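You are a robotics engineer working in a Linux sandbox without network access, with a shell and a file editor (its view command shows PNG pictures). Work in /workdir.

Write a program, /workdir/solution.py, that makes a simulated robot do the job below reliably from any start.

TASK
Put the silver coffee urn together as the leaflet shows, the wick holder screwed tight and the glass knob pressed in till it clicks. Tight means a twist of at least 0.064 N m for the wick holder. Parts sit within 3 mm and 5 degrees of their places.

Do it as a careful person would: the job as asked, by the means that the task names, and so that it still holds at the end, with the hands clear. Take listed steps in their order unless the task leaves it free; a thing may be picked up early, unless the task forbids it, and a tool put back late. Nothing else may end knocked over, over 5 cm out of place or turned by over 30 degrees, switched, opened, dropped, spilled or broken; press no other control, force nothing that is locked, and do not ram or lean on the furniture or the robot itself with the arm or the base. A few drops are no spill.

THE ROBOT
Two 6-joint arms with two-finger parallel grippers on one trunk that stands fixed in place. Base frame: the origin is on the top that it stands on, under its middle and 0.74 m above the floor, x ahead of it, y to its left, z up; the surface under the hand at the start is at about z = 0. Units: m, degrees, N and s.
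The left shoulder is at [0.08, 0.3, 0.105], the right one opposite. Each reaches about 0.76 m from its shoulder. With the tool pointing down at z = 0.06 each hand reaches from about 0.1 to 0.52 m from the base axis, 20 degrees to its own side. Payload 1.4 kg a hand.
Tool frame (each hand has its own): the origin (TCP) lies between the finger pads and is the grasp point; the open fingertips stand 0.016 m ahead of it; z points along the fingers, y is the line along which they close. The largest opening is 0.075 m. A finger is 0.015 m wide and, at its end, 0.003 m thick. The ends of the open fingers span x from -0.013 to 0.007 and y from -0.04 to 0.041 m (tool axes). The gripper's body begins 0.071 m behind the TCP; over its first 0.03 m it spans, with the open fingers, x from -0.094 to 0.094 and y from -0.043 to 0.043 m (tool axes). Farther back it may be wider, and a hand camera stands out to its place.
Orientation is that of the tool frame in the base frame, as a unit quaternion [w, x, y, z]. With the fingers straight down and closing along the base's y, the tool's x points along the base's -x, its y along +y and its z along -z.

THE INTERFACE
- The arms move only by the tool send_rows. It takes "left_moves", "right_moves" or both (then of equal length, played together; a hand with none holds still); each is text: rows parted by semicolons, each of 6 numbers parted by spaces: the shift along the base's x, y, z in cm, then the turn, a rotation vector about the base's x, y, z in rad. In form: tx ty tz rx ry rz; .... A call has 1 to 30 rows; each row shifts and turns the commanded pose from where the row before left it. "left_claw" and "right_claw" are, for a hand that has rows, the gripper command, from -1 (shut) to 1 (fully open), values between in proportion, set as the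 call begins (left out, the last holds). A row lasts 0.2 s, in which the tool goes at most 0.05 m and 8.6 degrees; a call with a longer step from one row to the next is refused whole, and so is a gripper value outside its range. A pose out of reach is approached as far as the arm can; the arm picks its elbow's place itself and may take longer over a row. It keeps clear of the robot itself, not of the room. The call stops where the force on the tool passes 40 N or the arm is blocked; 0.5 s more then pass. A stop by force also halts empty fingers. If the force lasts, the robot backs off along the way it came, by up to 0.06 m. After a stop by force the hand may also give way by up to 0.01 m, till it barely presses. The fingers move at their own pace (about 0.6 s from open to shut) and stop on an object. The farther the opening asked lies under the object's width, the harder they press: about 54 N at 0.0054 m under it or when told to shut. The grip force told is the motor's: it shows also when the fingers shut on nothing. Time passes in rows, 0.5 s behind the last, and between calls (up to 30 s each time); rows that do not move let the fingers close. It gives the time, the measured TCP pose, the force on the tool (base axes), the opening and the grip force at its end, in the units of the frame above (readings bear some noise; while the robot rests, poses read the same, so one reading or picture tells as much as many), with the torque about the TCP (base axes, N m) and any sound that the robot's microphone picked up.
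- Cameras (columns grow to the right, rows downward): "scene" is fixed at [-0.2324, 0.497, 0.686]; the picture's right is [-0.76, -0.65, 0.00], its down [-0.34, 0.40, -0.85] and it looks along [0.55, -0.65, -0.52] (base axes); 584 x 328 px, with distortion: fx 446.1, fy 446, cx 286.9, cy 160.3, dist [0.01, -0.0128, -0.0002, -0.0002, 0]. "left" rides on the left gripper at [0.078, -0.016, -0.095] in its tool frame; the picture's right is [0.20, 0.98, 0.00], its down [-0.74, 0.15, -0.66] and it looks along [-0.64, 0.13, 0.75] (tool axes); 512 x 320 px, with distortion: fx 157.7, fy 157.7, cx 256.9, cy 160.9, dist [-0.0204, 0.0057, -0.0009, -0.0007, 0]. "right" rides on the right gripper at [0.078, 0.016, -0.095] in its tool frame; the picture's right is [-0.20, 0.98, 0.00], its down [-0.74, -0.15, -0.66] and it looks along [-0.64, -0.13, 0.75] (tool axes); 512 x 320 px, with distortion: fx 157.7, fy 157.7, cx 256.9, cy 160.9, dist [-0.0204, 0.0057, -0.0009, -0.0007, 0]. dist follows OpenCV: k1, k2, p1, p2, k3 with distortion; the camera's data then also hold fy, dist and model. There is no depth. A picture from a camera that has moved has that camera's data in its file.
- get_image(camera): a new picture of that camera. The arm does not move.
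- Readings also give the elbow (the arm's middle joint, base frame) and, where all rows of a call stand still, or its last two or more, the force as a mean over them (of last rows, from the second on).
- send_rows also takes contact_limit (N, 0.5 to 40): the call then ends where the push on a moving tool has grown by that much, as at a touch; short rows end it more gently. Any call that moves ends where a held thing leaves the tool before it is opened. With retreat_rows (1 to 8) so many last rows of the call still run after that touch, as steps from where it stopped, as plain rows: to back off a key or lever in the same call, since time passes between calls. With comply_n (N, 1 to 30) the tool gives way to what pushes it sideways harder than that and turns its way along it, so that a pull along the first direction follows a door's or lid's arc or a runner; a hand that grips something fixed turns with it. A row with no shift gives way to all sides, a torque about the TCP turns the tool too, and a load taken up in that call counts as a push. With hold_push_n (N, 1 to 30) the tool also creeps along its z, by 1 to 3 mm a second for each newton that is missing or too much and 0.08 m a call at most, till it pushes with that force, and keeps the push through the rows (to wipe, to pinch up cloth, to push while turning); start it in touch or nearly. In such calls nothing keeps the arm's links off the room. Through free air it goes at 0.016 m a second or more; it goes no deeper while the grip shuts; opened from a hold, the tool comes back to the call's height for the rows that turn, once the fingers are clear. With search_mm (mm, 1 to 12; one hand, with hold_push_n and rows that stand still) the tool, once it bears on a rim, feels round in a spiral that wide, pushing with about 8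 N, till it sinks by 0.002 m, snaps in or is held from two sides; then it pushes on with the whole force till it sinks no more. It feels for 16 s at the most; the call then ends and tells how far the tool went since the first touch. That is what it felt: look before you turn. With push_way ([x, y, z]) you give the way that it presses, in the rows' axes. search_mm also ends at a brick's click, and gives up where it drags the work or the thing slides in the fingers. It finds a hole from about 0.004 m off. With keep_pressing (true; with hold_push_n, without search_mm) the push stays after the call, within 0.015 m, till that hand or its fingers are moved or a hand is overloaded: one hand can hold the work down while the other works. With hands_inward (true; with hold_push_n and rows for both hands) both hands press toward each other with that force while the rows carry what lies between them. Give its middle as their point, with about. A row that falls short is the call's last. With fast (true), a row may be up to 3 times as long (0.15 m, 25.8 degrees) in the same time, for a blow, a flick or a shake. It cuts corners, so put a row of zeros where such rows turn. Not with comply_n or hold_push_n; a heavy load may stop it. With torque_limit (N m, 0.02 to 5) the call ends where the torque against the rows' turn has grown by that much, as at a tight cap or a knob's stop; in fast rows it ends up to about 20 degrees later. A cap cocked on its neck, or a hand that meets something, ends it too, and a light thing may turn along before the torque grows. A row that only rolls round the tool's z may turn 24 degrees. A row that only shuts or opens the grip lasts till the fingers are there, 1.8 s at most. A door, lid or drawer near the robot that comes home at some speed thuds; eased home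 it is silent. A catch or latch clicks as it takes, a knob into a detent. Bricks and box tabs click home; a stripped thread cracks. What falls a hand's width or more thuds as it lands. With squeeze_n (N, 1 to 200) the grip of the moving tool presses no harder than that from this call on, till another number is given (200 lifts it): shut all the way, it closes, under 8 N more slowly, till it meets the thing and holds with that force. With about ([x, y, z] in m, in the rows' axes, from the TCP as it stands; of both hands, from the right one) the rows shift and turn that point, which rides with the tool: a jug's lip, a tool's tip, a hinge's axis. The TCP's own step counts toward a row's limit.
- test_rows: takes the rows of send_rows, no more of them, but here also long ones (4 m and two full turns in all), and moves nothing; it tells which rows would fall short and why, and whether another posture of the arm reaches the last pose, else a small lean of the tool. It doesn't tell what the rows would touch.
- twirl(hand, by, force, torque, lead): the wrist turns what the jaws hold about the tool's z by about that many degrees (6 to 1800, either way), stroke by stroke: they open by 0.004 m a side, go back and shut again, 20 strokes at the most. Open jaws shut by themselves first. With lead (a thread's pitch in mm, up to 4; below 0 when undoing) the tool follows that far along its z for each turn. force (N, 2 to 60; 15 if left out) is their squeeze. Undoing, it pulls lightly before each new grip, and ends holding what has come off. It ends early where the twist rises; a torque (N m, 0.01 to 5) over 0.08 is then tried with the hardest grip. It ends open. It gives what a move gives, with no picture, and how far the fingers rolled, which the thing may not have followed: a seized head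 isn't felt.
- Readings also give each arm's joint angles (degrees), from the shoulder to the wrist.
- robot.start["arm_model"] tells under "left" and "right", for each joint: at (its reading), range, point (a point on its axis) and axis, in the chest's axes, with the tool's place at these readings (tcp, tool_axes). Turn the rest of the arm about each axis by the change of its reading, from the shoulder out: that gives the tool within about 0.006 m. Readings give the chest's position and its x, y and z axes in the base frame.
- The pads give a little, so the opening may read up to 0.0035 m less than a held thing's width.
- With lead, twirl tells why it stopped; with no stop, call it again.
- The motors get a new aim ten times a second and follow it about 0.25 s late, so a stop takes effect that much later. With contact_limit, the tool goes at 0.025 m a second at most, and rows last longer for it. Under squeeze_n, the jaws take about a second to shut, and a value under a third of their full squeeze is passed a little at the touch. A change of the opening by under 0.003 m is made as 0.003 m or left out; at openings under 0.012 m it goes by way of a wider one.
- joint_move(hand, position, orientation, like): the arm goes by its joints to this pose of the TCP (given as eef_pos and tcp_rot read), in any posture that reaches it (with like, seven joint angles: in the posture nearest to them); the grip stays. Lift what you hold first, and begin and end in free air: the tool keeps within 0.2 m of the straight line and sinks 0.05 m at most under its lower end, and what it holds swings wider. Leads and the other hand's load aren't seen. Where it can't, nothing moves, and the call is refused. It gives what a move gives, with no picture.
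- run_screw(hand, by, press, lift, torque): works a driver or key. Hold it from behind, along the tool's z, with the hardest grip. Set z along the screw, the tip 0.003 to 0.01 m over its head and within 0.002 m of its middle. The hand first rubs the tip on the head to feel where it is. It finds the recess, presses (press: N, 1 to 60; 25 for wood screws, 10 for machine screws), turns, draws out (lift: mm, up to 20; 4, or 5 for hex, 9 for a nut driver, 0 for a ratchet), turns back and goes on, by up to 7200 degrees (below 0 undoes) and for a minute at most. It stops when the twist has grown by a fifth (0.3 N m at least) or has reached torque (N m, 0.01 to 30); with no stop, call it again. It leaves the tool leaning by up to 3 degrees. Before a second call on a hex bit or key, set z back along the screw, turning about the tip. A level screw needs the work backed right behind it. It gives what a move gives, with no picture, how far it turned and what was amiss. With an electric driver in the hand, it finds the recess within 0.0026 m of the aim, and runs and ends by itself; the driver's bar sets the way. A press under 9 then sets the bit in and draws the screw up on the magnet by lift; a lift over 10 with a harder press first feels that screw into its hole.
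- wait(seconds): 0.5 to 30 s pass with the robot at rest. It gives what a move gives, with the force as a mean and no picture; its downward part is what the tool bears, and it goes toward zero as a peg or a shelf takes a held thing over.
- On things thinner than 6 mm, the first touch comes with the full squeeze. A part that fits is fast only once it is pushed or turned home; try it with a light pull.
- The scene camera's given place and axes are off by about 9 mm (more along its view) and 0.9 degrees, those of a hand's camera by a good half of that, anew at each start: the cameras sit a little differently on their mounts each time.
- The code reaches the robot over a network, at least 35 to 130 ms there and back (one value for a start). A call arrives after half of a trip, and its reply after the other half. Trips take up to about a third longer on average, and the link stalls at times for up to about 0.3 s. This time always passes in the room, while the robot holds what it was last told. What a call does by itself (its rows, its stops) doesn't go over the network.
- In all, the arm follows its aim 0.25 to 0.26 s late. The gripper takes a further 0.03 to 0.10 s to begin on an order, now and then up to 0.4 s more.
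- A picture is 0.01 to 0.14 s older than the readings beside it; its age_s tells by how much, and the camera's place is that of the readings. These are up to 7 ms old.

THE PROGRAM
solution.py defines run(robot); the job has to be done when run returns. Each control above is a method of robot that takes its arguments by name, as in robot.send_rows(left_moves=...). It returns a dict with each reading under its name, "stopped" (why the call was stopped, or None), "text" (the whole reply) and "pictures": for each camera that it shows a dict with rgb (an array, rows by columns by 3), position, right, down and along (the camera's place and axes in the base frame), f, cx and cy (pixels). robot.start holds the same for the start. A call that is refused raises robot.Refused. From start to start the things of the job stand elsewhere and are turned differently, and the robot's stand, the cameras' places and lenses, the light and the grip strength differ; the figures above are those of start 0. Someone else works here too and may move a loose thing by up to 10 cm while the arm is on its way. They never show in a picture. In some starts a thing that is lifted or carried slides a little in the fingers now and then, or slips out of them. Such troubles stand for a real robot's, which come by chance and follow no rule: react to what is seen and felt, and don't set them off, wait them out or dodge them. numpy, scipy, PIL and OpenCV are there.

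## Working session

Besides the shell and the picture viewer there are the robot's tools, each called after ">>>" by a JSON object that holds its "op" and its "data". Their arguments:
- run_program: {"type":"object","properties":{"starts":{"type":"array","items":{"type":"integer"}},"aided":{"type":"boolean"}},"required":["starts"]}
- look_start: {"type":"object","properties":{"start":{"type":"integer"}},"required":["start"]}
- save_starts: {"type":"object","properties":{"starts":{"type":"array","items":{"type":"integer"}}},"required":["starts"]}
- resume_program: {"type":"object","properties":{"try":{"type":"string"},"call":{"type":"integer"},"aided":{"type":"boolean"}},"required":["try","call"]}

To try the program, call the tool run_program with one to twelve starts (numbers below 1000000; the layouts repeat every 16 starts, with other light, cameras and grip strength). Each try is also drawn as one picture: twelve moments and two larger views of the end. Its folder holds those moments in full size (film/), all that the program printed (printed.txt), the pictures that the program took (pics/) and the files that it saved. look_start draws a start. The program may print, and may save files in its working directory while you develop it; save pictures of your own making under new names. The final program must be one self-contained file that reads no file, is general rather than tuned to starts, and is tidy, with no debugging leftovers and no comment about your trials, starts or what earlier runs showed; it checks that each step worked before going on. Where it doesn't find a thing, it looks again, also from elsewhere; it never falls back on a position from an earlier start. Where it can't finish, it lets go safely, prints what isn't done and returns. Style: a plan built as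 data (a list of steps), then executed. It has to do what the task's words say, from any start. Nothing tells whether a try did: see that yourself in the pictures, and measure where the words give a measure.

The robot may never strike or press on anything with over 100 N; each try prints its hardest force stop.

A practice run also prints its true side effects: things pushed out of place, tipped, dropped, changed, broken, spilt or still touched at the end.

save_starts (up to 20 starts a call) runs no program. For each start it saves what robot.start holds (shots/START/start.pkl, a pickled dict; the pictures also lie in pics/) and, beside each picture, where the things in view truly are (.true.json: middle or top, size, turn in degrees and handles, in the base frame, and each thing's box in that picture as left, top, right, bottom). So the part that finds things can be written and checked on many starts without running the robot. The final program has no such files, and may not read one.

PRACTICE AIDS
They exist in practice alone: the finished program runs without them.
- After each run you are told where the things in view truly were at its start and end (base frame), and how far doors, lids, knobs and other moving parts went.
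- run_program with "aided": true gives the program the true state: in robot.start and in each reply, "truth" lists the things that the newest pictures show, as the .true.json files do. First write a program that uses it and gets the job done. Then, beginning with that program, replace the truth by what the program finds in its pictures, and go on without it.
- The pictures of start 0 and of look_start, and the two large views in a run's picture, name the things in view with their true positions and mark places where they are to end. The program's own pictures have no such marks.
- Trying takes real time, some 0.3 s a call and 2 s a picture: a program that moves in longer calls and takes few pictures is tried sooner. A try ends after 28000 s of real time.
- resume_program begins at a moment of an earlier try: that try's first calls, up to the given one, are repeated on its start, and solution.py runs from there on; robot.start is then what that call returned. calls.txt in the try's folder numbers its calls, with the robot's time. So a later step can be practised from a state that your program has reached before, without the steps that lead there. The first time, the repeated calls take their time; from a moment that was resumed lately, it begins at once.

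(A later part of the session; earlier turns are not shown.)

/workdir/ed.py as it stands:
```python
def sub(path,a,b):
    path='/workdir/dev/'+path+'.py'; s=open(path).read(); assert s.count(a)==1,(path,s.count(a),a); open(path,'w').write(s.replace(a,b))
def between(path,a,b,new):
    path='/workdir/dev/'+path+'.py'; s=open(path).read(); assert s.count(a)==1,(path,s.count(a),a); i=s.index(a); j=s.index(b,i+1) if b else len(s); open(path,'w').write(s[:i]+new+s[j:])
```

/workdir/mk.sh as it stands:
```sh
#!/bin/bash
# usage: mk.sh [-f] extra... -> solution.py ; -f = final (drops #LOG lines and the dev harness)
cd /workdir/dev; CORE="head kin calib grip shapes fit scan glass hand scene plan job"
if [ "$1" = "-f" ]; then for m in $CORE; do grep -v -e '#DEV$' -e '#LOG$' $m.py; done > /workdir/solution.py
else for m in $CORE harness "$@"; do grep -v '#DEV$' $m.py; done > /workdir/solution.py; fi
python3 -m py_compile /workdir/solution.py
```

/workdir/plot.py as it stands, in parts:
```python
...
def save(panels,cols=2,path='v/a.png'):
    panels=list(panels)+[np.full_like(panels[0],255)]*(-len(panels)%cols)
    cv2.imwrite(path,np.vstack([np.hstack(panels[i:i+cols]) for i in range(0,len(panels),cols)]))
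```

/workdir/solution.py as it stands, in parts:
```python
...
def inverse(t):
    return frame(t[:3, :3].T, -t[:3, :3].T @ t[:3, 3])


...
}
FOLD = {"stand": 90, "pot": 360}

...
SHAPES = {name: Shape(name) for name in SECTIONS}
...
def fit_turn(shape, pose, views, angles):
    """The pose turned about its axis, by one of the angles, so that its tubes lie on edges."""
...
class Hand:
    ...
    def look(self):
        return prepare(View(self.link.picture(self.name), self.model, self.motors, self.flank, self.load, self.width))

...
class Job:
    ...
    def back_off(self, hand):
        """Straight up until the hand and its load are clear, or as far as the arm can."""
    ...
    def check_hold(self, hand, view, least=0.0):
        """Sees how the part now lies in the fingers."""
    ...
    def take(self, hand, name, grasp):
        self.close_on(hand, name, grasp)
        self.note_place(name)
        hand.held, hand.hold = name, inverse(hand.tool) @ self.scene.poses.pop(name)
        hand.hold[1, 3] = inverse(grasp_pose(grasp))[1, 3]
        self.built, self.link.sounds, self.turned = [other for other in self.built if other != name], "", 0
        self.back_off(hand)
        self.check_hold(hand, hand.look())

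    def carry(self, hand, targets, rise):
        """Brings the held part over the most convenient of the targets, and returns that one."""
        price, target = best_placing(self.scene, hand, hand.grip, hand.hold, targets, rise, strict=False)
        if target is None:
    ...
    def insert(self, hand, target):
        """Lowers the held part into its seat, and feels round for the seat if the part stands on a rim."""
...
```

```bash
cd /workdir; cat > /tmp/e.py <<'E'
import sys; sys.path.insert(0,'/workdir')
from ed import *
sub('job','''        self.back_off(hand)
        self.check_hold(hand, hand.look())
''','''        self.back_off(hand)
        view = hand.look()
        self.check_hold(hand, view)
        if name in FOLD:
            hand.hold = inverse(view.tool) @ fit_turn(SHAPES[name], view.tool @ hand.hold, [view], range(-6, 7, 2))
''')
sub('shapes','''FOLD = {''','''# The turn after which a part with tubes looks the same again.
FOLD = {''')
E
python3 /tmp/e.py; ./mk.sh -f; diff final_v1.py solution.py; cp solution.py final_v2.py
```

```text
389a390
> # The turn after which a part with tubes looks the same again.
1767c1768,1771
<         self.check_hold(hand, hand.look())
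---
>         view = hand.look()
>         self.check_hold(hand, view)
>         if name in FOLD:
>             hand.hold = inverse(view.tool) @ fit_turn(SHAPES[name], view.tool @ hand.hold, [view], range(-6, 7, 2))
```

>>> {"op": "run_program", "data": {"starts": [240,241,242,244,245,246,247,248,250,253]}}

```text
start 240: the program ran to its end; ended at 927 s after 942 calls; force stops 0; side effects: none; picture: runs/036_start240/film.png
truly, at the start (base frame, m): urn plinth middle [0.275, -0.305, 0.007], turned -84.0 degrees; spirit burner middle [0.354, -0.181, 0.023], turned 178.0 degrees; urn stand middle [0.229, -0.038, 0.039], turned -82.0 degrees; urn pot middle [0.338, -0.06, 0.052], turned -172.0 degrees; pump stem middle [0.317, -0.656, 0.053], turned 57.0 degrees; coffee basket middle [0.206, -0.429, 0.024], turned -108.0 degrees; spreader plate middle [0.196, -0.568, 0.014], turned -47.0 degrees; urn lid middle [0.355, -0.485, 0.025], turned -90.0 degrees; wick holder middle [0.286, -0.202, 0.019], turned -72.0 degrees; glass knob middle [0.291, -0.571, 0.022], turned 28.0 degrees; red napkin middle [0.315, 0.264, 0.022], its own corners [[0.302, 0.245, 0.001], [0.382, 0.198, 0.009], [0.361, 0.274, 0.041], [0.213, 0.362, 0.001]], 22% lying open; gallery rail middle [0.57, 0.316, 0.021], turned 0.0 degrees; gallery rail middle [0.57, 0.273, 0.021], turned 0.0 degrees; gallery rail middle [0.57, 0.359, 0.021], turned 0.0 degrees; gallery rail middle [0.57, 0.23, 0.021], turned 0.0 degrees; basket board middle [0.305, -0.545, 0.004], turned -90.0 degrees
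truly, at the end (base frame, m): urn plinth middle [0.275, -0.305, 0.007], turned -84.0 degrees; spirit burner middle [0.276, -0.305, 0.023], turned 147.0 degrees; urn stand middle [0.275, -0.305, 0.039], turned -148.0 degrees; urn pot middle [0.289, -0.296, 0.107], turned 125.0 degrees; urn lid middle [0.276, -0.304, 0.162], turned -62.0 degrees; wick holder middle [0.276, -0.305, 0.04], turned -154.0 degrees; glass knob middle [0.276, -0.304, 0.186], turned 74.0 degrees; red napkin middle [0.315, 0.264, 0.022], its own corners [[0.302, 0.245, 0.001], [0.382, 0.198, 0.009], [0.361, 0.274, 0.041], [0.213, 0.362, 0.001]], 22% lying open; basket board middle [0.305, -0.545, 0.004], turned -90.0 degrees; gallery rail middle [0.57, 0.359, 0.021], turned 0.0 degrees; gallery rail middle [0.57, 0.316, 0.021], turned 0.0 degrees; gallery rail middle [0.57, 0.273, 0.021], turned 0.0 degrees; gallery rail middle [0.57, 0.23, 0.021], turned 0.0 degrees; urn leaflet middle [0.582, -0.316, 0.133], turned -91.0 degrees; pot board middle [0.286, -0.088, 0.004], turned -82.0 degrees; napkin holder middle [0.558, 0.07, 0.011], turned -90.0 degrees
the wick holder is tight: 0.14 N m after 780 degrees
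the knob has clicked in at about 19 N
the urn is put together

start 241: the program ran to its end; ended at 1108 s after 1066 calls; force stops 0; side effects: none; picture: runs/036_start241/film.png
truly, at the start (base frame, m): urn plinth middle [0.328, 0.085, 0.007], turned 3.0 degrees; spirit burner middle [0.228, 0.255, 0.023], turned 95.0 degrees; urn stand middle [0.193, 0.436, 0.036], turned -33.0 degrees; urn pot middle [0.36, 0.336, 0.052], turned -180.0 degrees; pump stem middle [0.395, -0.173, 0.053], turned -54.0 degrees; coffee basket middle [0.258, -0.053, 0.024], turned -157.0 degrees; spreader plate middle [0.296, -0.251, 0.015], turned -16.0 degrees; urn lid middle [0.355, -0.085, 0.025], turned -90.0 degrees; wick holder middle [0.384, 0.244, 0.019], turned -62.0 degrees; glass knob middle [0.203, -0.239, 0.022], turned 139.0 degrees; pot board middle [0.305, 0.315, 0.004], turned -90.0 degrees; folded t-shirt middle [0.565, -0.36, 0.031], turned 91.0 degrees; folded t-shirt middle [0.555, -0.364, 0.01], turned 89.0 degrees; basket board middle [0.305, -0.145, 0.004], turned -90.0 degrees; sailboat t-shirt middle [0.296, -0.497, 0.032], its own corners (two of the hem, then the upper outer ends) [[0.3, -0.576, 0.001], [0.292, -0.504, 0.001], [0.394, -0.448, 0.001], [0.219, -0.552, 0.001]], the middle of its top edge [0.318, -0.413, 0.005], 21% lying open; napkin holder middle [0.558, 0.47, 0.011], turned -90.0 degrees
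truly, at the end (base frame, m): urn plinth middle [0.328, 0.085, 0.007], turned 3.0 degrees; spirit burner middle [0.328, 0.084, 0.023], turned 48.0 degrees; urn stand middle [0.328, 0.084, 0.039], turned -126.0 degrees; urn pot middle [0.338, 0.097, 0.107], turned 145.0 degrees; pump stem middle [0.329, 0.084, 0.112], turned -21.0 degrees; coffee basket middle [0.329, 0.084, 0.125], turned -155.0 degrees; spreader plate middle [0.329, 0.084, 0.148], turned 25.0 degrees; urn lid middle [0.328, 0.085, 0.162], turned -64.0 degrees; glass knob middle [0.328, 0.085, 0.186], turned -153.0 degrees; pot board middle [0.305, 0.315, 0.004], turned -90.0 degrees; sailboat t-shirt middle [0.296, -0.497, 0.032], its own corners (two of the hem, then the upper outer ends) [[0.3, -0.576, 0.001], [0.292, -0.504, 0.001], [0.394, -0.448, 0.001], [0.219, -0.552, 0.001]], the middle of its top edge [0.318, -0.413, 0.005], 21% lying open; basket board middle [0.305, -0.145, 0.004], turned -90.0 degrees; red napkin middle [0.315, 0.664, 0.022], its own corners [[0.302, 0.645, 0.001], [0.382, 0.598, 0.009], [0.361, 0.674, 0.041], [0.213, 0.762, 0.001]], 22% lying open; folded t-shirt middle [0.565, -0.36, 0.031], turned 91.0 degrees; folded t-shirt middle [0.555, -0.364, 0.01], turned 89.0 degrees; napkin holder middle [0.558, 0.47, 0.011], turned -90.0 degrees
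the wick holder is tight: 0.14 N m after 780 degrees
place the pot: the left arm has stopped: stopped in row 6 (left hand): the held thing left the tool; the commanded pose is now the measured one
the knob has clicked in at about 16 N
the urn is put together

start 242: the program ran to its end; ended at 873 s after 903 calls; force stops 0; side effects: none; picture: runs/036_start242/film.png
truly, at the start (base frame, m): urn plinth middle [0.216, 0.036, 0.007], turned 178.0 degrees; spirit burner middle [0.225, 0.213, 0.023], turned 136.0 degrees; urn stand middle [0.188, 0.374, 0.036], turned 91.0 degrees; urn pot middle [0.35, 0.289, 0.052], turned 180.0 degrees; pump stem middle [0.362, -0.224, 0.053], turned 26.0 degrees; coffee basket middle [0.344, -0.302, 0.024], turned 68.0 degrees; spreader plate middle [0.245, -0.217, 0.015], turned -90.0 degrees; urn lid middle [0.343, -0.121, 0.025], turned 96.0 degrees; wick holder middle [0.217, 0.284, 0.019], turned 162.0 degrees; glass knob middle [0.253, -0.292, 0.022], turned -147.0 degrees; pot board middle [0.294, 0.267, 0.004], turned -90.0 degrees; basket board middle [0.305, -0.195, 0.004], turned -90.0 degrees; folded t-shirt middle [0.565, -0.41, 0.031], turned 91.0 degrees; folded t-shirt middle [0.555, -0.414, 0.01], turned 89.0 degrees; napkin holder middle [0.558, 0.42, 0.011], turned -90.0 degrees; sailboat t-shirt middle [0.296, -0.547, 0.032], its own corners (two of the hem, then the upper outer ends) [[0.3, -0.626, 0.001], [0.292, -0.554, 0.001], [0.394, -0.498, 0.001], [0.219, -0.602, 0.001]], the middle of its top edge [0.318, -0.463, 0.005], 21% lying open
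truly, at the end (base frame, m): urn plinth middle [0.216, 0.036, 0.007], turned 178.0 degrees; spirit burner middle [0.215, 0.036, 0.023], turned 48.0 degrees; urn stand middle [0.215, 0.036, 0.039], turned -38.0 degrees; urn pot middle [0.225, 0.048, 0.107], turned 142.0 degrees; pump stem middle [0.216, 0.036, 0.112], turned 78.0 degrees; coffee basket middle [0.216, 0.036, 0.125], turned 132.0 degrees; spreader plate middle [0.216, 0.036, 0.148], turned -33.0 degrees; urn lid middle [0.216, 0.036, 0.162], turned 125.0 degrees; glass knob middle [0.216, 0.036, 0.186], turned -75.0 degrees; pot board middle [0.294, 0.267, 0.004], turned -90.0 degrees; sailboat t-shirt middle [0.296, -0.547, 0.032], its own corners (two of the hem, then the upper outer ends) [[0.3, -0.626, 0.001], [0.292, -0.554, 0.001], [0.394, -0.498, 0.001], [0.219, -0.602, 0.001]], the middle of its top edge [0.318, -0.463, 0.005], 21% lying open; basket board middle [0.305, -0.195, 0.004], turned -90.0 degrees; red napkin middle [0.315, 0.614, 0.022], its own corners [[0.302, 0.595, 0.001], [0.382, 0.548, 0.009], [0.361, 0.624, 0.041], [0.213, 0.712, 0.001]], 22% lying open; folded t-shirt middle [0.565, -0.41, 0.031], turned 91.0 degrees; napkin holder middle [0.558, 0.42, 0.011], turned -90.0 degrees; folded t-shirt middle [0.555, -0.414, 0.01], turned 89.0 degrees
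the wick holder is tight: 0.14 N m after 800 degrees
the knob has clicked in at about 19 N
the urn is put together

start 244: the program ran to its end; ended at 892 s after 871 calls; force stops 0; side effects: none; picture: runs/036_start244/film.png
truly, at the start (base frame, m): urn plinth middle [0.265, 0.085, 0.007], turned -90.0 degrees; urn stand middle [0.187, 0.409, 0.036], turned 21.0 degrees; urn pot middle [0.36, 0.336, 0.052], turned -180.0 degrees; pump stem middle [0.399, -0.185, 0.053], turned -32.0 degrees; coffee basket middle [0.257, -0.041, 0.024], turned -24.0 degrees; spreader plate middle [0.211, -0.227, 0.015], turned -71.0 degrees; urn lid middle [0.355, -0.085, 0.025], turned -90.0 degrees; wick holder middle [0.225, 0.273, 0.019], turned -47.0 degrees; glass knob middle [0.282, -0.189, 0.022], turned -111.0 degrees; pot board middle [0.305, 0.315, 0.004], turned -90.0 degrees; folded t-shirt middle [0.565, -0.36, 0.031], turned 91.0 degrees; folded t-shirt middle [0.555, -0.364, 0.01], turned 89.0 degrees; basket board middle [0.305, -0.145, 0.004], turned -90.0 degrees; sailboat t-shirt middle [0.296, -0.497, 0.032], its own corners (two of the hem, then the upper outer ends) [[0.3, -0.576, 0.001], [0.292, -0.504, 0.001], [0.394, -0.448, 0.001], [0.219, -0.552, 0.001]], the middle of its top edge [0.318, -0.413, 0.005], 21% lying open; napkin holder middle [0.558, 0.47, 0.011], turned -90.0 degrees; urn leaflet middle [0.584, 0.019, 0.133], turned -89.0 degrees
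truly, at the end (base frame, m): urn plinth middle [0.265, 0.085, 0.007], turned -90.0 degrees; urn stand middle [0.265, 0.085, 0.039], turned -76.0 degrees; urn pot middle [0.28, 0.089, 0.107], turned 105.0 degrees; pump stem middle [0.265, 0.085, 0.112], turned 15.0 degrees; coffee basket middle [0.265, 0.086, 0.125], turned -28.0 degrees; urn lid middle [0.264, 0.085, 0.162], turned -61.0 degrees; glass knob middle [0.264, 0.085, 0.186], turned -84.0 degrees; pot board middle [0.305, 0.315, 0.004], turned -90.0 degrees; sailboat t-shirt middle [0.296, -0.497, 0.032], its own corners (two of the hem, then the upper outer ends) [[0.3, -0.576, 0.001], [0.292, -0.504, 0.001], [0.394, -0.448, 0.001], [0.219, -0.552, 0.001]], the middle of its top edge [0.318, -0.413, 0.005], 21% lying open; basket board middle [0.305, -0.145, 0.004], turned -90.0 degrees; red napkin middle [0.315, 0.664, 0.022], its own corners [[0.302, 0.645, 0.001], [0.382, 0.598, 0.009], [0.361, 0.674, 0.041], [0.213, 0.762, 0.001]], 22% lying open; folded t-shirt middle [0.565, -0.36, 0.031], turned 91.0 degrees; folded t-shirt middle [0.555, -0.364, 0.01], turned 89.0 degrees; napkin holder middle [0.558, 0.47, 0.011], turned -90.0 degrees; gallery rail middle [0.57, 0.63, 0.021], turned 0.0 degrees
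the wick holder is tight: 0.17 N m after 780 degrees
the knob has clicked in at about 16 N
the urn is put together

start 245: the program ran to its end; ended at 893 s after 824 calls; force stops 0; side effects: none; picture: runs/036_start245/film.png
truly, at the start (base frame, m): urn plinth middle [0.238, 0.077, 0.007], turned 38.0 degrees; spirit burner middle [0.188, 0.22, 0.022], turned 54.0 degrees; urn stand middle [0.201, 0.385, 0.039], turned 110.0 degrees; urn pot middle [0.35, 0.338, 0.052], turned -178.0 degrees; pump stem middle [0.376, -0.194, 0.053], turned -76.0 degrees; coffee basket middle [0.243, -0.078, 0.024], turned -91.0 degrees; spreader plate middle [0.192, -0.164, 0.014], turned -123.0 degrees; urn lid middle [0.353, -0.094, 0.025], turned -91.0 degrees; wick holder middle [0.374, 0.236, 0.019], turned -31.0 degrees; pot board middle [0.296, 0.314, 0.004], turned -88.0 degrees; folded t-shirt middle [0.565, -0.36, 0.031], turned 91.0 degrees; basket board middle [0.302, -0.154, 0.004], turned -91.0 degrees; folded t-shirt middle [0.555, -0.364, 0.01], turned 89.0 degrees; sailboat t-shirt middle [0.296, -0.497, 0.032], its own corners (two of the hem, then the upper outer ends) [[0.3, -0.576, 0.001], [0.292, -0.504, 0.001], [0.394, -0.448, 0.001], [0.219, -0.552, 0.001]], the middle of its top edge [0.318, -0.413, 0.005], 21% lying open; napkin holder middle [0.558, 0.47, 0.011], turned -90.0 degrees; urn leaflet middle [0.543, 0.051, 0.133], turned -88.0 degrees
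truly, at the end (base frame, m): urn plinth middle [0.238, 0.077, 0.007], turned 38.0 degrees; spirit burner middle [0.239, 0.077, 0.023], turned -58.0 degrees; urn stand middle [0.239, 0.078, 0.039], turned 25.0 degrees; urn pot middle [0.253, 0.084, 0.107], turned 113.0 degrees; pump stem middle [0.239, 0.077, 0.112], turned -22.0 degrees; coffee basket middle [0.24, 0.078, 0.125], turned -81.0 degrees; spreader plate middle [0.24, 0.078, 0.148], turned -64.0 degrees; urn lid middle [0.239, 0.078, 0.162], turned -60.0 degrees; glass knob middle [0.239, 0.078, 0.186], turned 80.0 degrees; pot board middle [0.296, 0.314, 0.004], turned -88.0 degrees; sailboat t-shirt middle [0.296, -0.497, 0.032], its own corners (two of the hem, then the upper outer ends) [[0.3, -0.576, 0.001], [0.292, -0.504, 0.001], [0.394, -0.448, 0.001], [0.219, -0.552, 0.001]], the middle of its top edge [0.318, -0.413, 0.005], 21% lying open; basket board middle [0.302, -0.154, 0.004], turned -91.0 degrees; red napkin middle [0.315, 0.664, 0.022], its own corners [[0.302, 0.645, 0.001], [0.382, 0.598, 0.009], [0.361, 0.674, 0.041], [0.213, 0.762, 0.001]], 22% lying open; folded t-shirt middle [0.565, -0.36, 0.031], turned 91.0 degrees; folded t-shirt middle [0.555, -0.364, 0.01], turned 89.0 degrees; napkin holder middle [0.558, 0.47, 0.011], turned -90.0 degrees
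the wick holder is tight: 0.17 N m after 780 degrees
the knob has clicked in at about 19 N
the urn is put together

start 246: the program ran to its end; ended at 1091 s after 941 calls; force stops 0; side effects: none; picture: runs/036_start246/film.png
truly, at the start (base frame, m): urn plinth middle [0.286, 0.085, 0.007], turned 18.0 degrees; spirit burner middle [0.224, 0.217, 0.023], turned -178.0 degrees; urn stand middle [0.252, 0.369, 0.039], turned -89.0 degrees; urn pot middle [0.358, 0.334, 0.052], turned -179.0 degrees; pump stem middle [0.329, -0.22, 0.053], turned 47.0 degrees; coffee basket middle [0.248, -0.042, 0.024], turned 97.0 degrees; spreader plate middle [0.228, -0.23, 0.015], turned -154.0 degrees; urn lid middle [0.355, -0.085, 0.025], turned -90.0 degrees; wick holder middle [0.309, 0.234, 0.019], turned -89.0 degrees; glass knob middle [0.43, -0.177, 0.014], turned -91.0 degrees; pot board middle [0.303, 0.312, 0.004], turned -89.0 degrees; folded t-shirt middle [0.565, -0.36, 0.031], turned 91.0 degrees; folded t-shirt middle [0.555, -0.364, 0.01], turned 89.0 degrees; basket board middle [0.305, -0.145, 0.004], turned -90.0 degrees; sailboat t-shirt middle [0.296, -0.497, 0.032], its own corners (two of the hem, then the upper outer ends) [[0.3, -0.576, 0.001], [0.292, -0.504, 0.001], [0.394, -0.448, 0.001], [0.219, -0.552, 0.001]], the middle of its top edge [0.318, -0.413, 0.005], 21% lying open; napkin holder middle [0.558, 0.47, 0.011], turned -90.0 degrees
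truly, at the end (base frame, m): urn plinth middle [0.286, 0.085, 0.007], turned 18.0 degrees; spirit burner middle [0.286, 0.084, 0.023], turned 64.0 degrees; urn stand middle [0.286, 0.084, 0.039], turned -151.0 degrees; urn pot middle [0.3, 0.092, 0.107], turned 120.0 degrees; pump stem middle [0.286, 0.083, 0.112], turned 85.0 degrees; coffee basket middle [0.286, 0.084, 0.125], turned 106.0 degrees; urn lid middle [0.286, 0.085, 0.162], turned -61.0 degrees; glass knob middle [0.286, 0.085, 0.186], turned -138.0 degrees; pot board middle [0.303, 0.312, 0.004], turned -89.0 degrees; sailboat t-shirt middle [0.296, -0.497, 0.032], its own corners (two of the hem, then the upper outer ends) [[0.3, -0.576, 0.001], [0.292, -0.504, 0.001], [0.394, -0.448, 0.001], [0.219, -0.552, 0.001]], the middle of its top edge [0.318, -0.413, 0.005], 21% lying open; basket board middle [0.305, -0.145, 0.004], turned -90.0 degrees; red napkin middle [0.315, 0.664, 0.022], its own corners [[0.302, 0.645, 0.001], [0.382, 0.598, 0.009], [0.361, 0.674, 0.041], [0.213, 0.762, 0.001]], 22% lying open; folded t-shirt middle [0.565, -0.36, 0.031], turned 91.0 degrees; folded t-shirt middle [0.555, -0.364, 0.01], turned 89.0 degrees; napkin holder middle [0.558, 0.47, 0.011], turned -90.0 degrees; urn leaflet middle [0.565, 0.086, 0.133], turned -88.0 degrees
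the wick holder is tight: 0.14 N m after 860 degrees
the knob has clicked in at about 16 N
the urn is put together

start 247: the program ran to its end; ended at 952 s after 890 calls; force stops 0; side effects: none; picture: runs/036_start247/film.png
truly, at the start (base frame, m): urn plinth middle [0.318, 0.09, 0.007], turned -166.0 degrees; spirit burner middle [0.189, 0.207, 0.02], turned 107.0 degrees; urn stand middle [0.255, 0.373, 0.039], turned -90.0 degrees; urn pot middle [0.36, 0.336, 0.052], turned -180.0 degrees; pump stem middle [0.36, -0.165, 0.053], turned 26.0 degrees; coffee basket middle [0.239, -0.052, 0.024], turned 159.0 degrees; spreader plate middle [0.204, -0.159, 0.015], turned -54.0 degrees; urn lid middle [0.343, -0.07, 0.025], turned 88.0 degrees; wick holder middle [0.358, 0.228, 0.019], turned -98.0 degrees; glass knob middle [0.296, -0.21, 0.022], turned 28.0 degrees; pot board middle [0.305, 0.315, 0.004], turned -90.0 degrees; folded t-shirt middle [0.565, -0.36, 0.031], turned 91.0 degrees; folded t-shirt middle [0.555, -0.364, 0.01], turned 89.0 degrees; basket board middle [0.305, -0.145, 0.004], turned -90.0 degrees; sailboat t-shirt middle [0.296, -0.497, 0.032], its own corners (two of the hem, then the upper outer ends) [[0.3, -0.576, 0.001], [0.292, -0.504, 0.001], [0.394, -0.448, 0.001], [0.219, -0.552, 0.001]], the middle of its top edge [0.318, -0.413, 0.005], 21% lying open; napkin holder middle [0.558, 0.47, 0.011], turned -90.0 degrees
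truly, at the end (base frame, m): urn plinth middle [0.318, 0.09, 0.007], turned -166.0 degrees; spirit burner middle [0.318, 0.09, 0.023], turned -51.0 degrees; urn stand middle [0.319, 0.09, 0.039], turned -144.0 degrees; urn pot middle [0.332, 0.1, 0.107], turned 126.0 degrees; pump stem middle [0.319, 0.091, 0.112], turned 63.0 degrees; urn lid middle [0.318, 0.092, 0.162], turned 103.0 degrees; wick holder middle [0.318, 0.09, 0.04], turned -100.0 degrees; glass knob middle [0.318, 0.092, 0.186], turned 64.0 degrees; pot board middle [0.305, 0.315, 0.004], turned -90.0 degrees; sailboat t-shirt middle [0.296, -0.497, 0.032], its own corners (two of the hem, then the upper outer ends) [[0.3, -0.576, 0.001], [0.292, -0.504, 0.001], [0.394, -0.448, 0.001], [0.219, -0.552, 0.001]], the middle of its top edge [0.318, -0.413, 0.005], 21% lying open; basket board middle [0.305, -0.145, 0.004], turned -90.0 degrees; red napkin middle [0.315, 0.664, 0.022], its own corners [[0.302, 0.645, 0.001], [0.382, 0.598, 0.009], [0.361, 0.674, 0.041], [0.213, 0.762, 0.001]], 22% lying open; folded t-shirt middle [0.565, -0.36, 0.031], turned 91.0 degrees; folded t-shirt middle [0.555, -0.364, 0.01], turned 89.0 degrees; napkin holder middle [0.558, 0.47, 0.011], turned -90.0 degrees; gallery rail middle [0.57, 0.63, 0.021], turned 0.0 degrees
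place the wick holder: the wick holder is not where it was
the wick holder is tight: 0.14 N m after 800 degrees
the knob has clicked in at about 16 N
the urn is put together

start 248: the program ran to its end; ended at 932 s after 976 calls; force stops 0; side effects: none; picture: runs/036_start248/film.png
truly, at the start (base frame, m): urn plinth middle [0.219, 0.085, 0.007], turned -142.0 degrees; spirit burner middle [0.258, 0.241, 0.023], turned 94.0 degrees; urn stand middle [0.192, 0.4, 0.037], turned 76.0 degrees; urn pot middle [0.353, 0.338, 0.052], turned -179.0 degrees; pump stem middle [0.203, -0.233, 0.053], turned 83.0 degrees; coffee basket middle [0.204, -0.064, 0.024], turned 106.0 degrees; spreader plate middle [0.367, -0.226, 0.015], turned 81.0 degrees; urn lid middle [0.329, -0.073, 0.025], turned -117.0 degrees; wick holder middle [0.367, 0.213, 0.019], turned -74.0 degrees; glass knob middle [0.239, -0.145, 0.022], turned -32.0 degrees; pot board middle [0.298, 0.316, 0.004], turned -89.0 degrees; folded t-shirt middle [0.565, -0.36, 0.031], turned 91.0 degrees; folded t-shirt middle [0.555, -0.364, 0.01], turned 89.0 degrees; basket board middle [0.305, -0.145, 0.004], turned -90.0 degrees; sailboat t-shirt middle [0.296, -0.497, 0.032], its own corners (two of the hem, then the upper outer ends) [[0.3, -0.576, 0.001], [0.292, -0.504, 0.001], [0.394, -0.448, 0.001], [0.219, -0.552, 0.001]], the middle of its top edge [0.318, -0.413, 0.005], 21% lying open; napkin holder middle [0.558, 0.47, 0.011], turned -90.0 degrees
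truly, at the end (base frame, m): urn plinth middle [0.219, 0.085, 0.007], turned -142.0 degrees; spirit burner middle [0.219, 0.085, 0.023], turned 16.0 degrees; urn stand middle [0.219, 0.084, 0.039], turned -36.0 degrees; urn pot middle [0.228, 0.097, 0.107], turned 145.0 degrees; pump stem middle [0.219, 0.084, 0.112], turned 149.0 degrees; spreader plate middle [0.219, 0.084, 0.148], turned 131.0 degrees; urn lid middle [0.218, 0.085, 0.162], turned -87.0 degrees; glass knob middle [0.218, 0.085, 0.186], turned -8.0 degrees; pot board middle [0.298, 0.316, 0.004], turned -89.0 degrees; sailboat t-shirt middle [0.296, -0.497, 0.032], its own corners (two of the hem, then the upper outer ends) [[0.3, -0.576, 0.001], [0.292, -0.504, 0.001], [0.394, -0.448, 0.001], [0.219, -0.552, 0.001]], the middle of its top edge [0.318, -0.413, 0.005], 21% lying open; basket board middle [0.305, -0.145, 0.004], turned -90.0 degrees; red napkin middle [0.315, 0.664, 0.022], its own corners [[0.302, 0.645, 0.001], [0.382, 0.598, 0.009], [0.361, 0.674, 0.041], [0.213, 0.762, 0.001]], 22% lying open; folded t-shirt middle [0.565, -0.36, 0.031], turned 91.0 degrees; folded t-shirt middle [0.555, -0.364, 0.01], turned 89.0 degrees; napkin holder middle [0.558, 0.47, 0.011], turned -90.0 degrees; gallery rail middle [0.57, 0.63, 0.021], turned 0.0 degrees
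the wick holder is tight: 0.15 N m after 800 degrees
place the lid: the lid is not where it was
place the lid: the right arm has stopped: stopped in row 8 (right hand): the held thing left the tool; the commanded pose is now the measured one
the knob has clicked in at about 16 N
the urn is put together

start 250: the program ran to its end; ended at 910 s after 904 calls; force stops 0; side effects: none; picture: runs/036_start250/film.png
truly, at the start (base frame, m): urn plinth middle [0.224, -0.343, 0.007], turned 86.0 degrees; spirit burner middle [0.204, -0.154, 0.023], turned -139.0 degrees; urn stand middle [0.22, -0.048, 0.039], turned -83.0 degrees; urn pot middle [0.329, -0.07, 0.052], turned -173.0 degrees; pump stem middle [0.371, -0.654, 0.053], turned 105.0 degrees; coffee basket middle [0.23, -0.479, 0.024], turned 5.0 degrees; spreader plate middle [0.245, -0.567, 0.015], turned -90.0 degrees; urn lid middle [0.346, -0.489, 0.025], turned 115.0 degrees; wick holder middle [0.332, -0.164, 0.019], turned 79.0 degrees; glass knob middle [0.241, -0.645, 0.022], turned -98.0 degrees; red napkin middle [0.315, 0.264, 0.022], its own corners [[0.302, 0.245, 0.001], [0.382, 0.198, 0.009], [0.361, 0.274, 0.041], [0.213, 0.362, 0.001]], 22% lying open; gallery rail middle [0.57, 0.316, 0.021], turned 0.0 degrees; gallery rail middle [0.57, 0.273, 0.021], turned 0.0 degrees; gallery rail middle [0.57, 0.359, 0.021], turned 0.0 degrees; gallery rail middle [0.57, 0.23, 0.021], turned 0.0 degrees; basket board middle [0.305, -0.545, 0.004], turned -90.0 degrees
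truly, at the end (base frame, m): urn plinth middle [0.225, -0.343, 0.007], turned 86.0 degrees; spirit burner middle [0.225, -0.343, 0.023], turned 125.0 degrees; urn stand middle [0.226, -0.343, 0.039], turned -164.0 degrees; urn pot middle [0.242, -0.337, 0.107], turned 108.0 degrees; urn lid middle [0.227, -0.342, 0.162], turned 119.0 degrees; glass knob middle [0.227, -0.342, 0.186], turned -49.0 degrees; red napkin middle [0.315, 0.264, 0.022], its own corners [[0.302, 0.245, 0.001], [0.382, 0.198, 0.009], [0.361, 0.274, 0.041], [0.213, 0.362, 0.001]], 22% lying open; basket board middle [0.305, -0.545, 0.004], turned -90.0 degrees; gallery rail middle [0.57, 0.359, 0.021], turned 0.0 degrees; gallery rail middle [0.57, 0.316, 0.021], turned 0.0 degrees; gallery rail middle [0.57, 0.273, 0.021], turned 0.0 degrees; gallery rail middle [0.57, 0.23, 0.021], turned 0.0 degrees; urn leaflet middle [0.57, -0.313, 0.133], turned -81.0 degrees; pot board middle [0.277, -0.099, 0.004], turned -83.0 degrees
the wick holder is tight: 0.22 N m after 860 degrees
place the lid: the right arm has stopped: stopped in row 4 (right hand): the held thing left the tool; the commanded pose is now the measured one
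the knob has clicked in at about 19 N
the urn is put together

start 253: the program ran to its end; ended at 1073 s after 1046 calls; force stops 0; side effects: none; picture: runs/036_start253/film.png
truly, at the start (base frame, m): urn plinth middle [0.268, 0.09, 0.007], turned -8.0 degrees; spirit burner middle [0.152, 0.23, 0.023], turned 65.0 degrees; urn stand middle [0.205, 0.373, 0.039], turned -90.0 degrees; urn pot middle [0.31, 0.336, 0.052], turned -180.0 degrees; pump stem middle [0.167, -0.126, 0.053], turned -9.0 degrees; coffee basket middle [0.162, -0.051, 0.024], turned -63.0 degrees; spreader plate middle [0.144, -0.22, 0.014], turned -10.0 degrees; urn lid middle [0.276, -0.147, 0.025], turned 95.0 degrees; wick holder middle [0.298, 0.243, 0.019], turned -64.0 degrees; glass knob middle [0.272, -0.23, 0.022], turned -38.0 degrees; folded t-shirt middle [0.515, -0.36, 0.031], turned 91.0 degrees; folded t-shirt middle [0.505, -0.364, 0.01], turned 89.0 degrees; pot board middle [0.255, 0.315, 0.004], turned -90.0 degrees; napkin holder middle [0.508, 0.47, 0.011], turned -90.0 degrees; basket board middle [0.251, -0.154, 0.004], turned -88.0 degrees; sailboat t-shirt middle [0.246, -0.497, 0.032], its own corners (two of the hem, then the upper outer ends) [[0.25, -0.576, 0.001], [0.242, -0.504, 0.001], [0.344, -0.448, 0.001], [0.169, -0.552, 0.001]], the middle of its top edge [0.268, -0.413, 0.005], 21% lying open
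truly, at the end (base frame, m): urn plinth middle [0.268, 0.091, 0.007], turned -8.0 degrees; spirit burner middle [0.268, 0.09, 0.023], turned -122.0 degrees; urn stand middle [0.268, 0.09, 0.039], turned -170.0 degrees; urn pot middle [0.285, 0.092, 0.107], turned 100.0 degrees; urn lid middle [0.268, 0.091, 0.162], turned 124.0 degrees; wick holder middle [0.268, 0.09, 0.04], turned 118.0 degrees; glass knob middle [0.268, 0.091, 0.186], turned 13.0 degrees; pot board middle [0.255, 0.315, 0.004], turned -90.0 degrees; sailboat t-shirt middle [0.246, -0.497, 0.032], its own corners (two of the hem, then the upper outer ends) [[0.25, -0.576, 0.001], [0.242, -0.504, 0.001], [0.344, -0.448, 0.001], [0.169, -0.552, 0.001]], the middle of its top edge [0.268, -0.413, 0.005], 21% lying open; basket board middle [0.251, -0.154, 0.004], turned -88.0 degrees; folded t-shirt middle [0.515, -0.36, 0.031], turned 91.0 degrees; folded t-shirt middle [0.505, -0.364, 0.01], turned 89.0 degrees; napkin holder middle [0.508, 0.47, 0.011], turned -90.0 degrees; red napkin middle [0.265, 0.664, 0.022], its own corners [[0.252, 0.645, 0.001], [0.332, 0.598, 0.009], [0.311, 0.674, 0.041], [0.163, 0.762, 0.001]], 22% lying open; gallery rail middle [0.52, 0.63, 0.021], turned 0.0 degrees; gallery rail middle [0.52, 0.673, 0.021], turned 0.0 degrees
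the wick holder is tight: 0.17 N m after 940 degrees
the knob has clicked in at about 16 N
the urn is put together
```

```bash
cd /workdir && cmp solution.py final_v2.py && echo same && wc -l solution.py && ls -d runs/036* && ls runs/036_start240/film && python3 - <<'E'
import glob
from PIL import Image, ImageDraw
fs=[]
for d in sorted(glob.glob('runs/036_start*')):
    if not d.endswith('.png'):
        g=sorted(glob.glob(d+'/film/11_*.png'))
        if g: fs.append((d,g[0]))
print(fs)
ims=[Image.open(f).convert('RGB') for _,f in fs]
print([i.size for i in ims])
w,h=ims[0].size
W=3
M=Image.new('RGB',(w*W,h*((len(ims)+W-1)//W)))
for k,(im,(d,_)) in enumerate(zip(ims,fs)):
    ImageDraw.Draw(im).text((5,20),d,fill=(255,255,0))
    M.paste(im,((k%W)*w,(k//W)*h))
M.save('v/a.png'); print(M.size)
E
```

```text
same
2016 solution.py
runs/036_start240
runs/036_start241
runs/036_start242
runs/036_start244
runs/036_start245
runs/036_start246
runs/036_start247
runs/036_start248
runs/036_start250
runs/036_start253
00_0s.png
01_34s.png
02_58s.png
03_119s.png
04_170s.png
05_210s.png
06_304s.png
07_381s.png
08_526s.png
09_721s.png
10_803s.png
11_927s.png
[('runs/036_start240', 'runs/036_start240/film/11_927s.png'), ('runs/036_start241', 'runs/036_start241/film/11_1108s.png'), ('runs/036_start242', 'runs/036_start242/film/11_873s.png'), ('runs/036_start244', 'runs/036_start244/film/11_892s.png'), ('runs/036_start245', 'runs/036_start245/film/11_893s.png'), ('runs/036_start246', 'runs/036_start246/film/11_1091s.png'), ('runs/036_start247', 'runs/036_start247/film/11_952s.png'), ('runs/036_start248', 'runs/036_start248/film/11_932s.png'), ('runs/036_start250', 'runs/036_start250/film/11_910s.png'), ('runs/036_start253', 'runs/036_start253/film/11_1073s.png')]
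[(640, 400), (640, 400), (640, 400), (640, 400), (640, 400), (640, 400), (640, 400), (640, 400), (640, 400), (640, 400)]
(1920, 1600)
```

View /workdir/v/a.png

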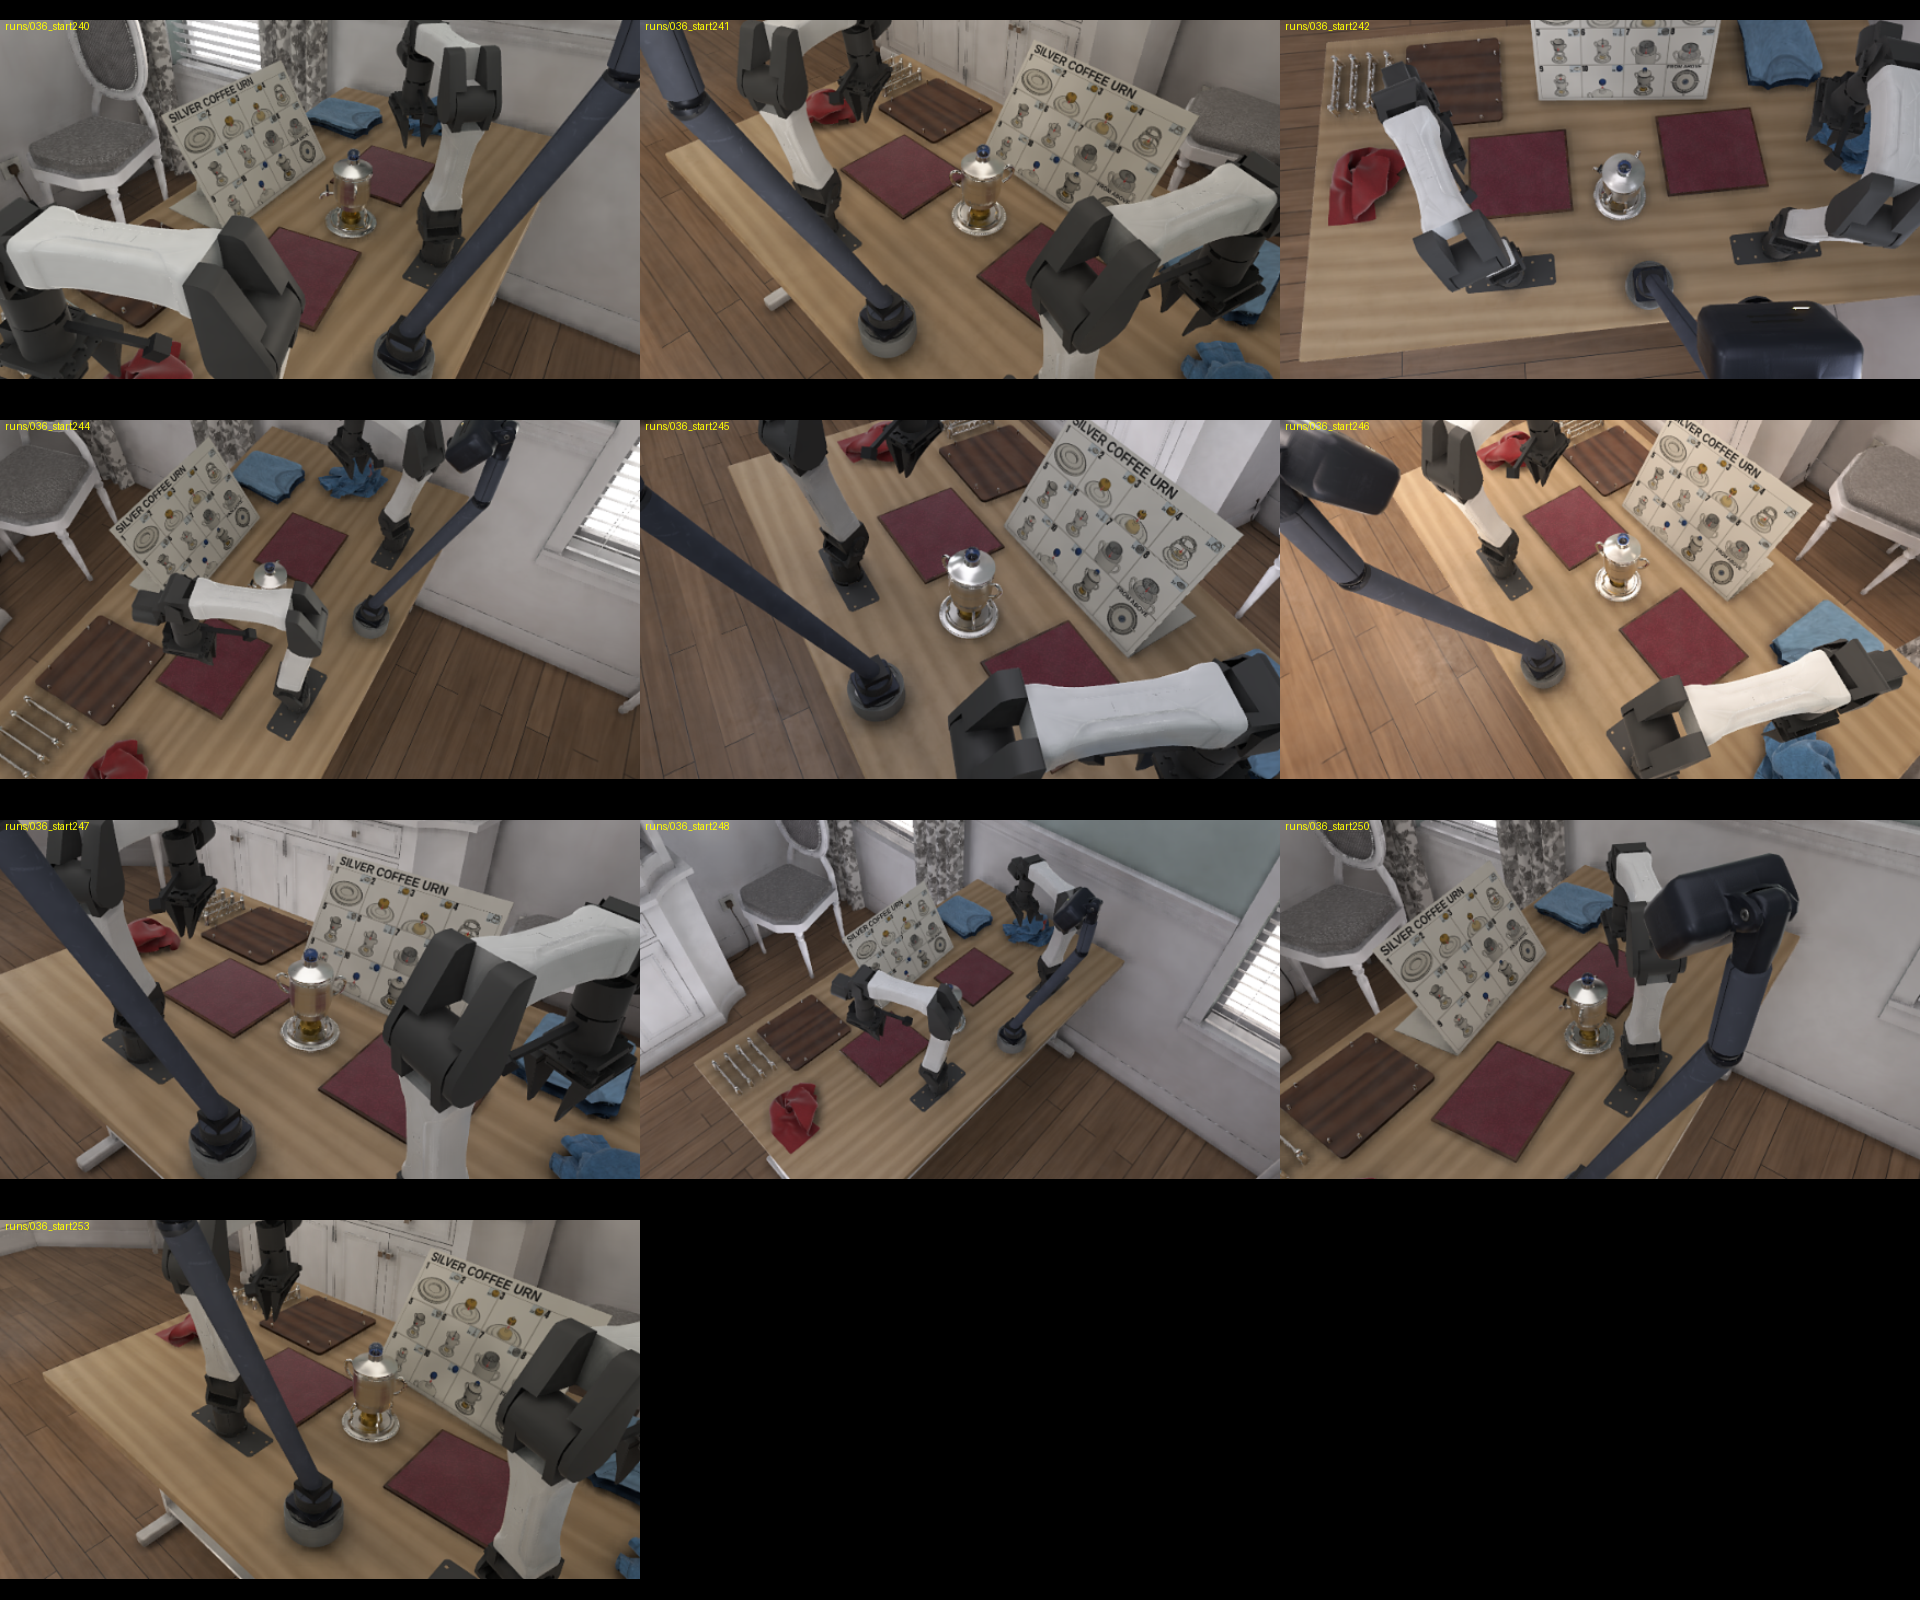

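```bash
cd /workdir && for s in 244 248; do echo == $s; ls runs/036_start$s; ls runs/036_start$s/pics | grep png | tail -6; tail -8 runs/036_start$s/printed.txt; done; python3 - <<'E'
import glob
from PIL import Image, ImageDraw
rows=[]
for s in (244,248):
    g=sorted(glob.glob(f'runs/036_start{s}/pics/*.png')+glob.glob(f'runs/036_start{s}/pics/*.jpg'))
    sc=[f for f in g if 'scene' in f][-1:]
    hd=[f for f in g if 'scene' not in f][-2:]
    rows.append(sc+hd)
print(rows)
M=Image.new('RGB',(640*3,400*2))
for r,row in enumerate(rows):
    for c,f in enumerate(row):
        im=Image.open(f).convert('RGB').resize((640,400))
        ImageDraw.Draw(im).text((5,5),f,fill=(255,255,0))
        M.paste(im,(c*640,r*400))
M.save('v/b.png')
E
```

```text
== 244
calls.txt
film
film.png
pics
printed.txt
solution.py
871_right.png
873_right.png
891_right.png
894_right.png
917_right.png
920_right.png
the wick holder is tight: 0.17 N m after 780 degrees
the knob has clicked in at about 16 N
the urn is put together
== 248
calls.txt
film
film.png
pics
printed.txt
solution.py
940_right.png
943_right.png
955_right.png
961_right.png
985_right.png
987_right.png
the wick holder is tight: 0.15 N m after 800 degrees
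place the lid: the lid is not where it was
place the lid: the right arm has stopped: stopped in row 8 (right hand): the held thing left the tool; the commanded pose is now the measured one
the knob has clicked in at about 16 N
the urn is put together
[['runs/036_start244/pics/000_scene.png', 'runs/036_start244/pics/917_right.png', 'runs/036_start244/pics/920_right.png'], ['runs/036_start248/pics/000_scene.png', 'runs/036_start248/pics/985_right.png', 'runs/036_start248/pics/987_right.png']]
```

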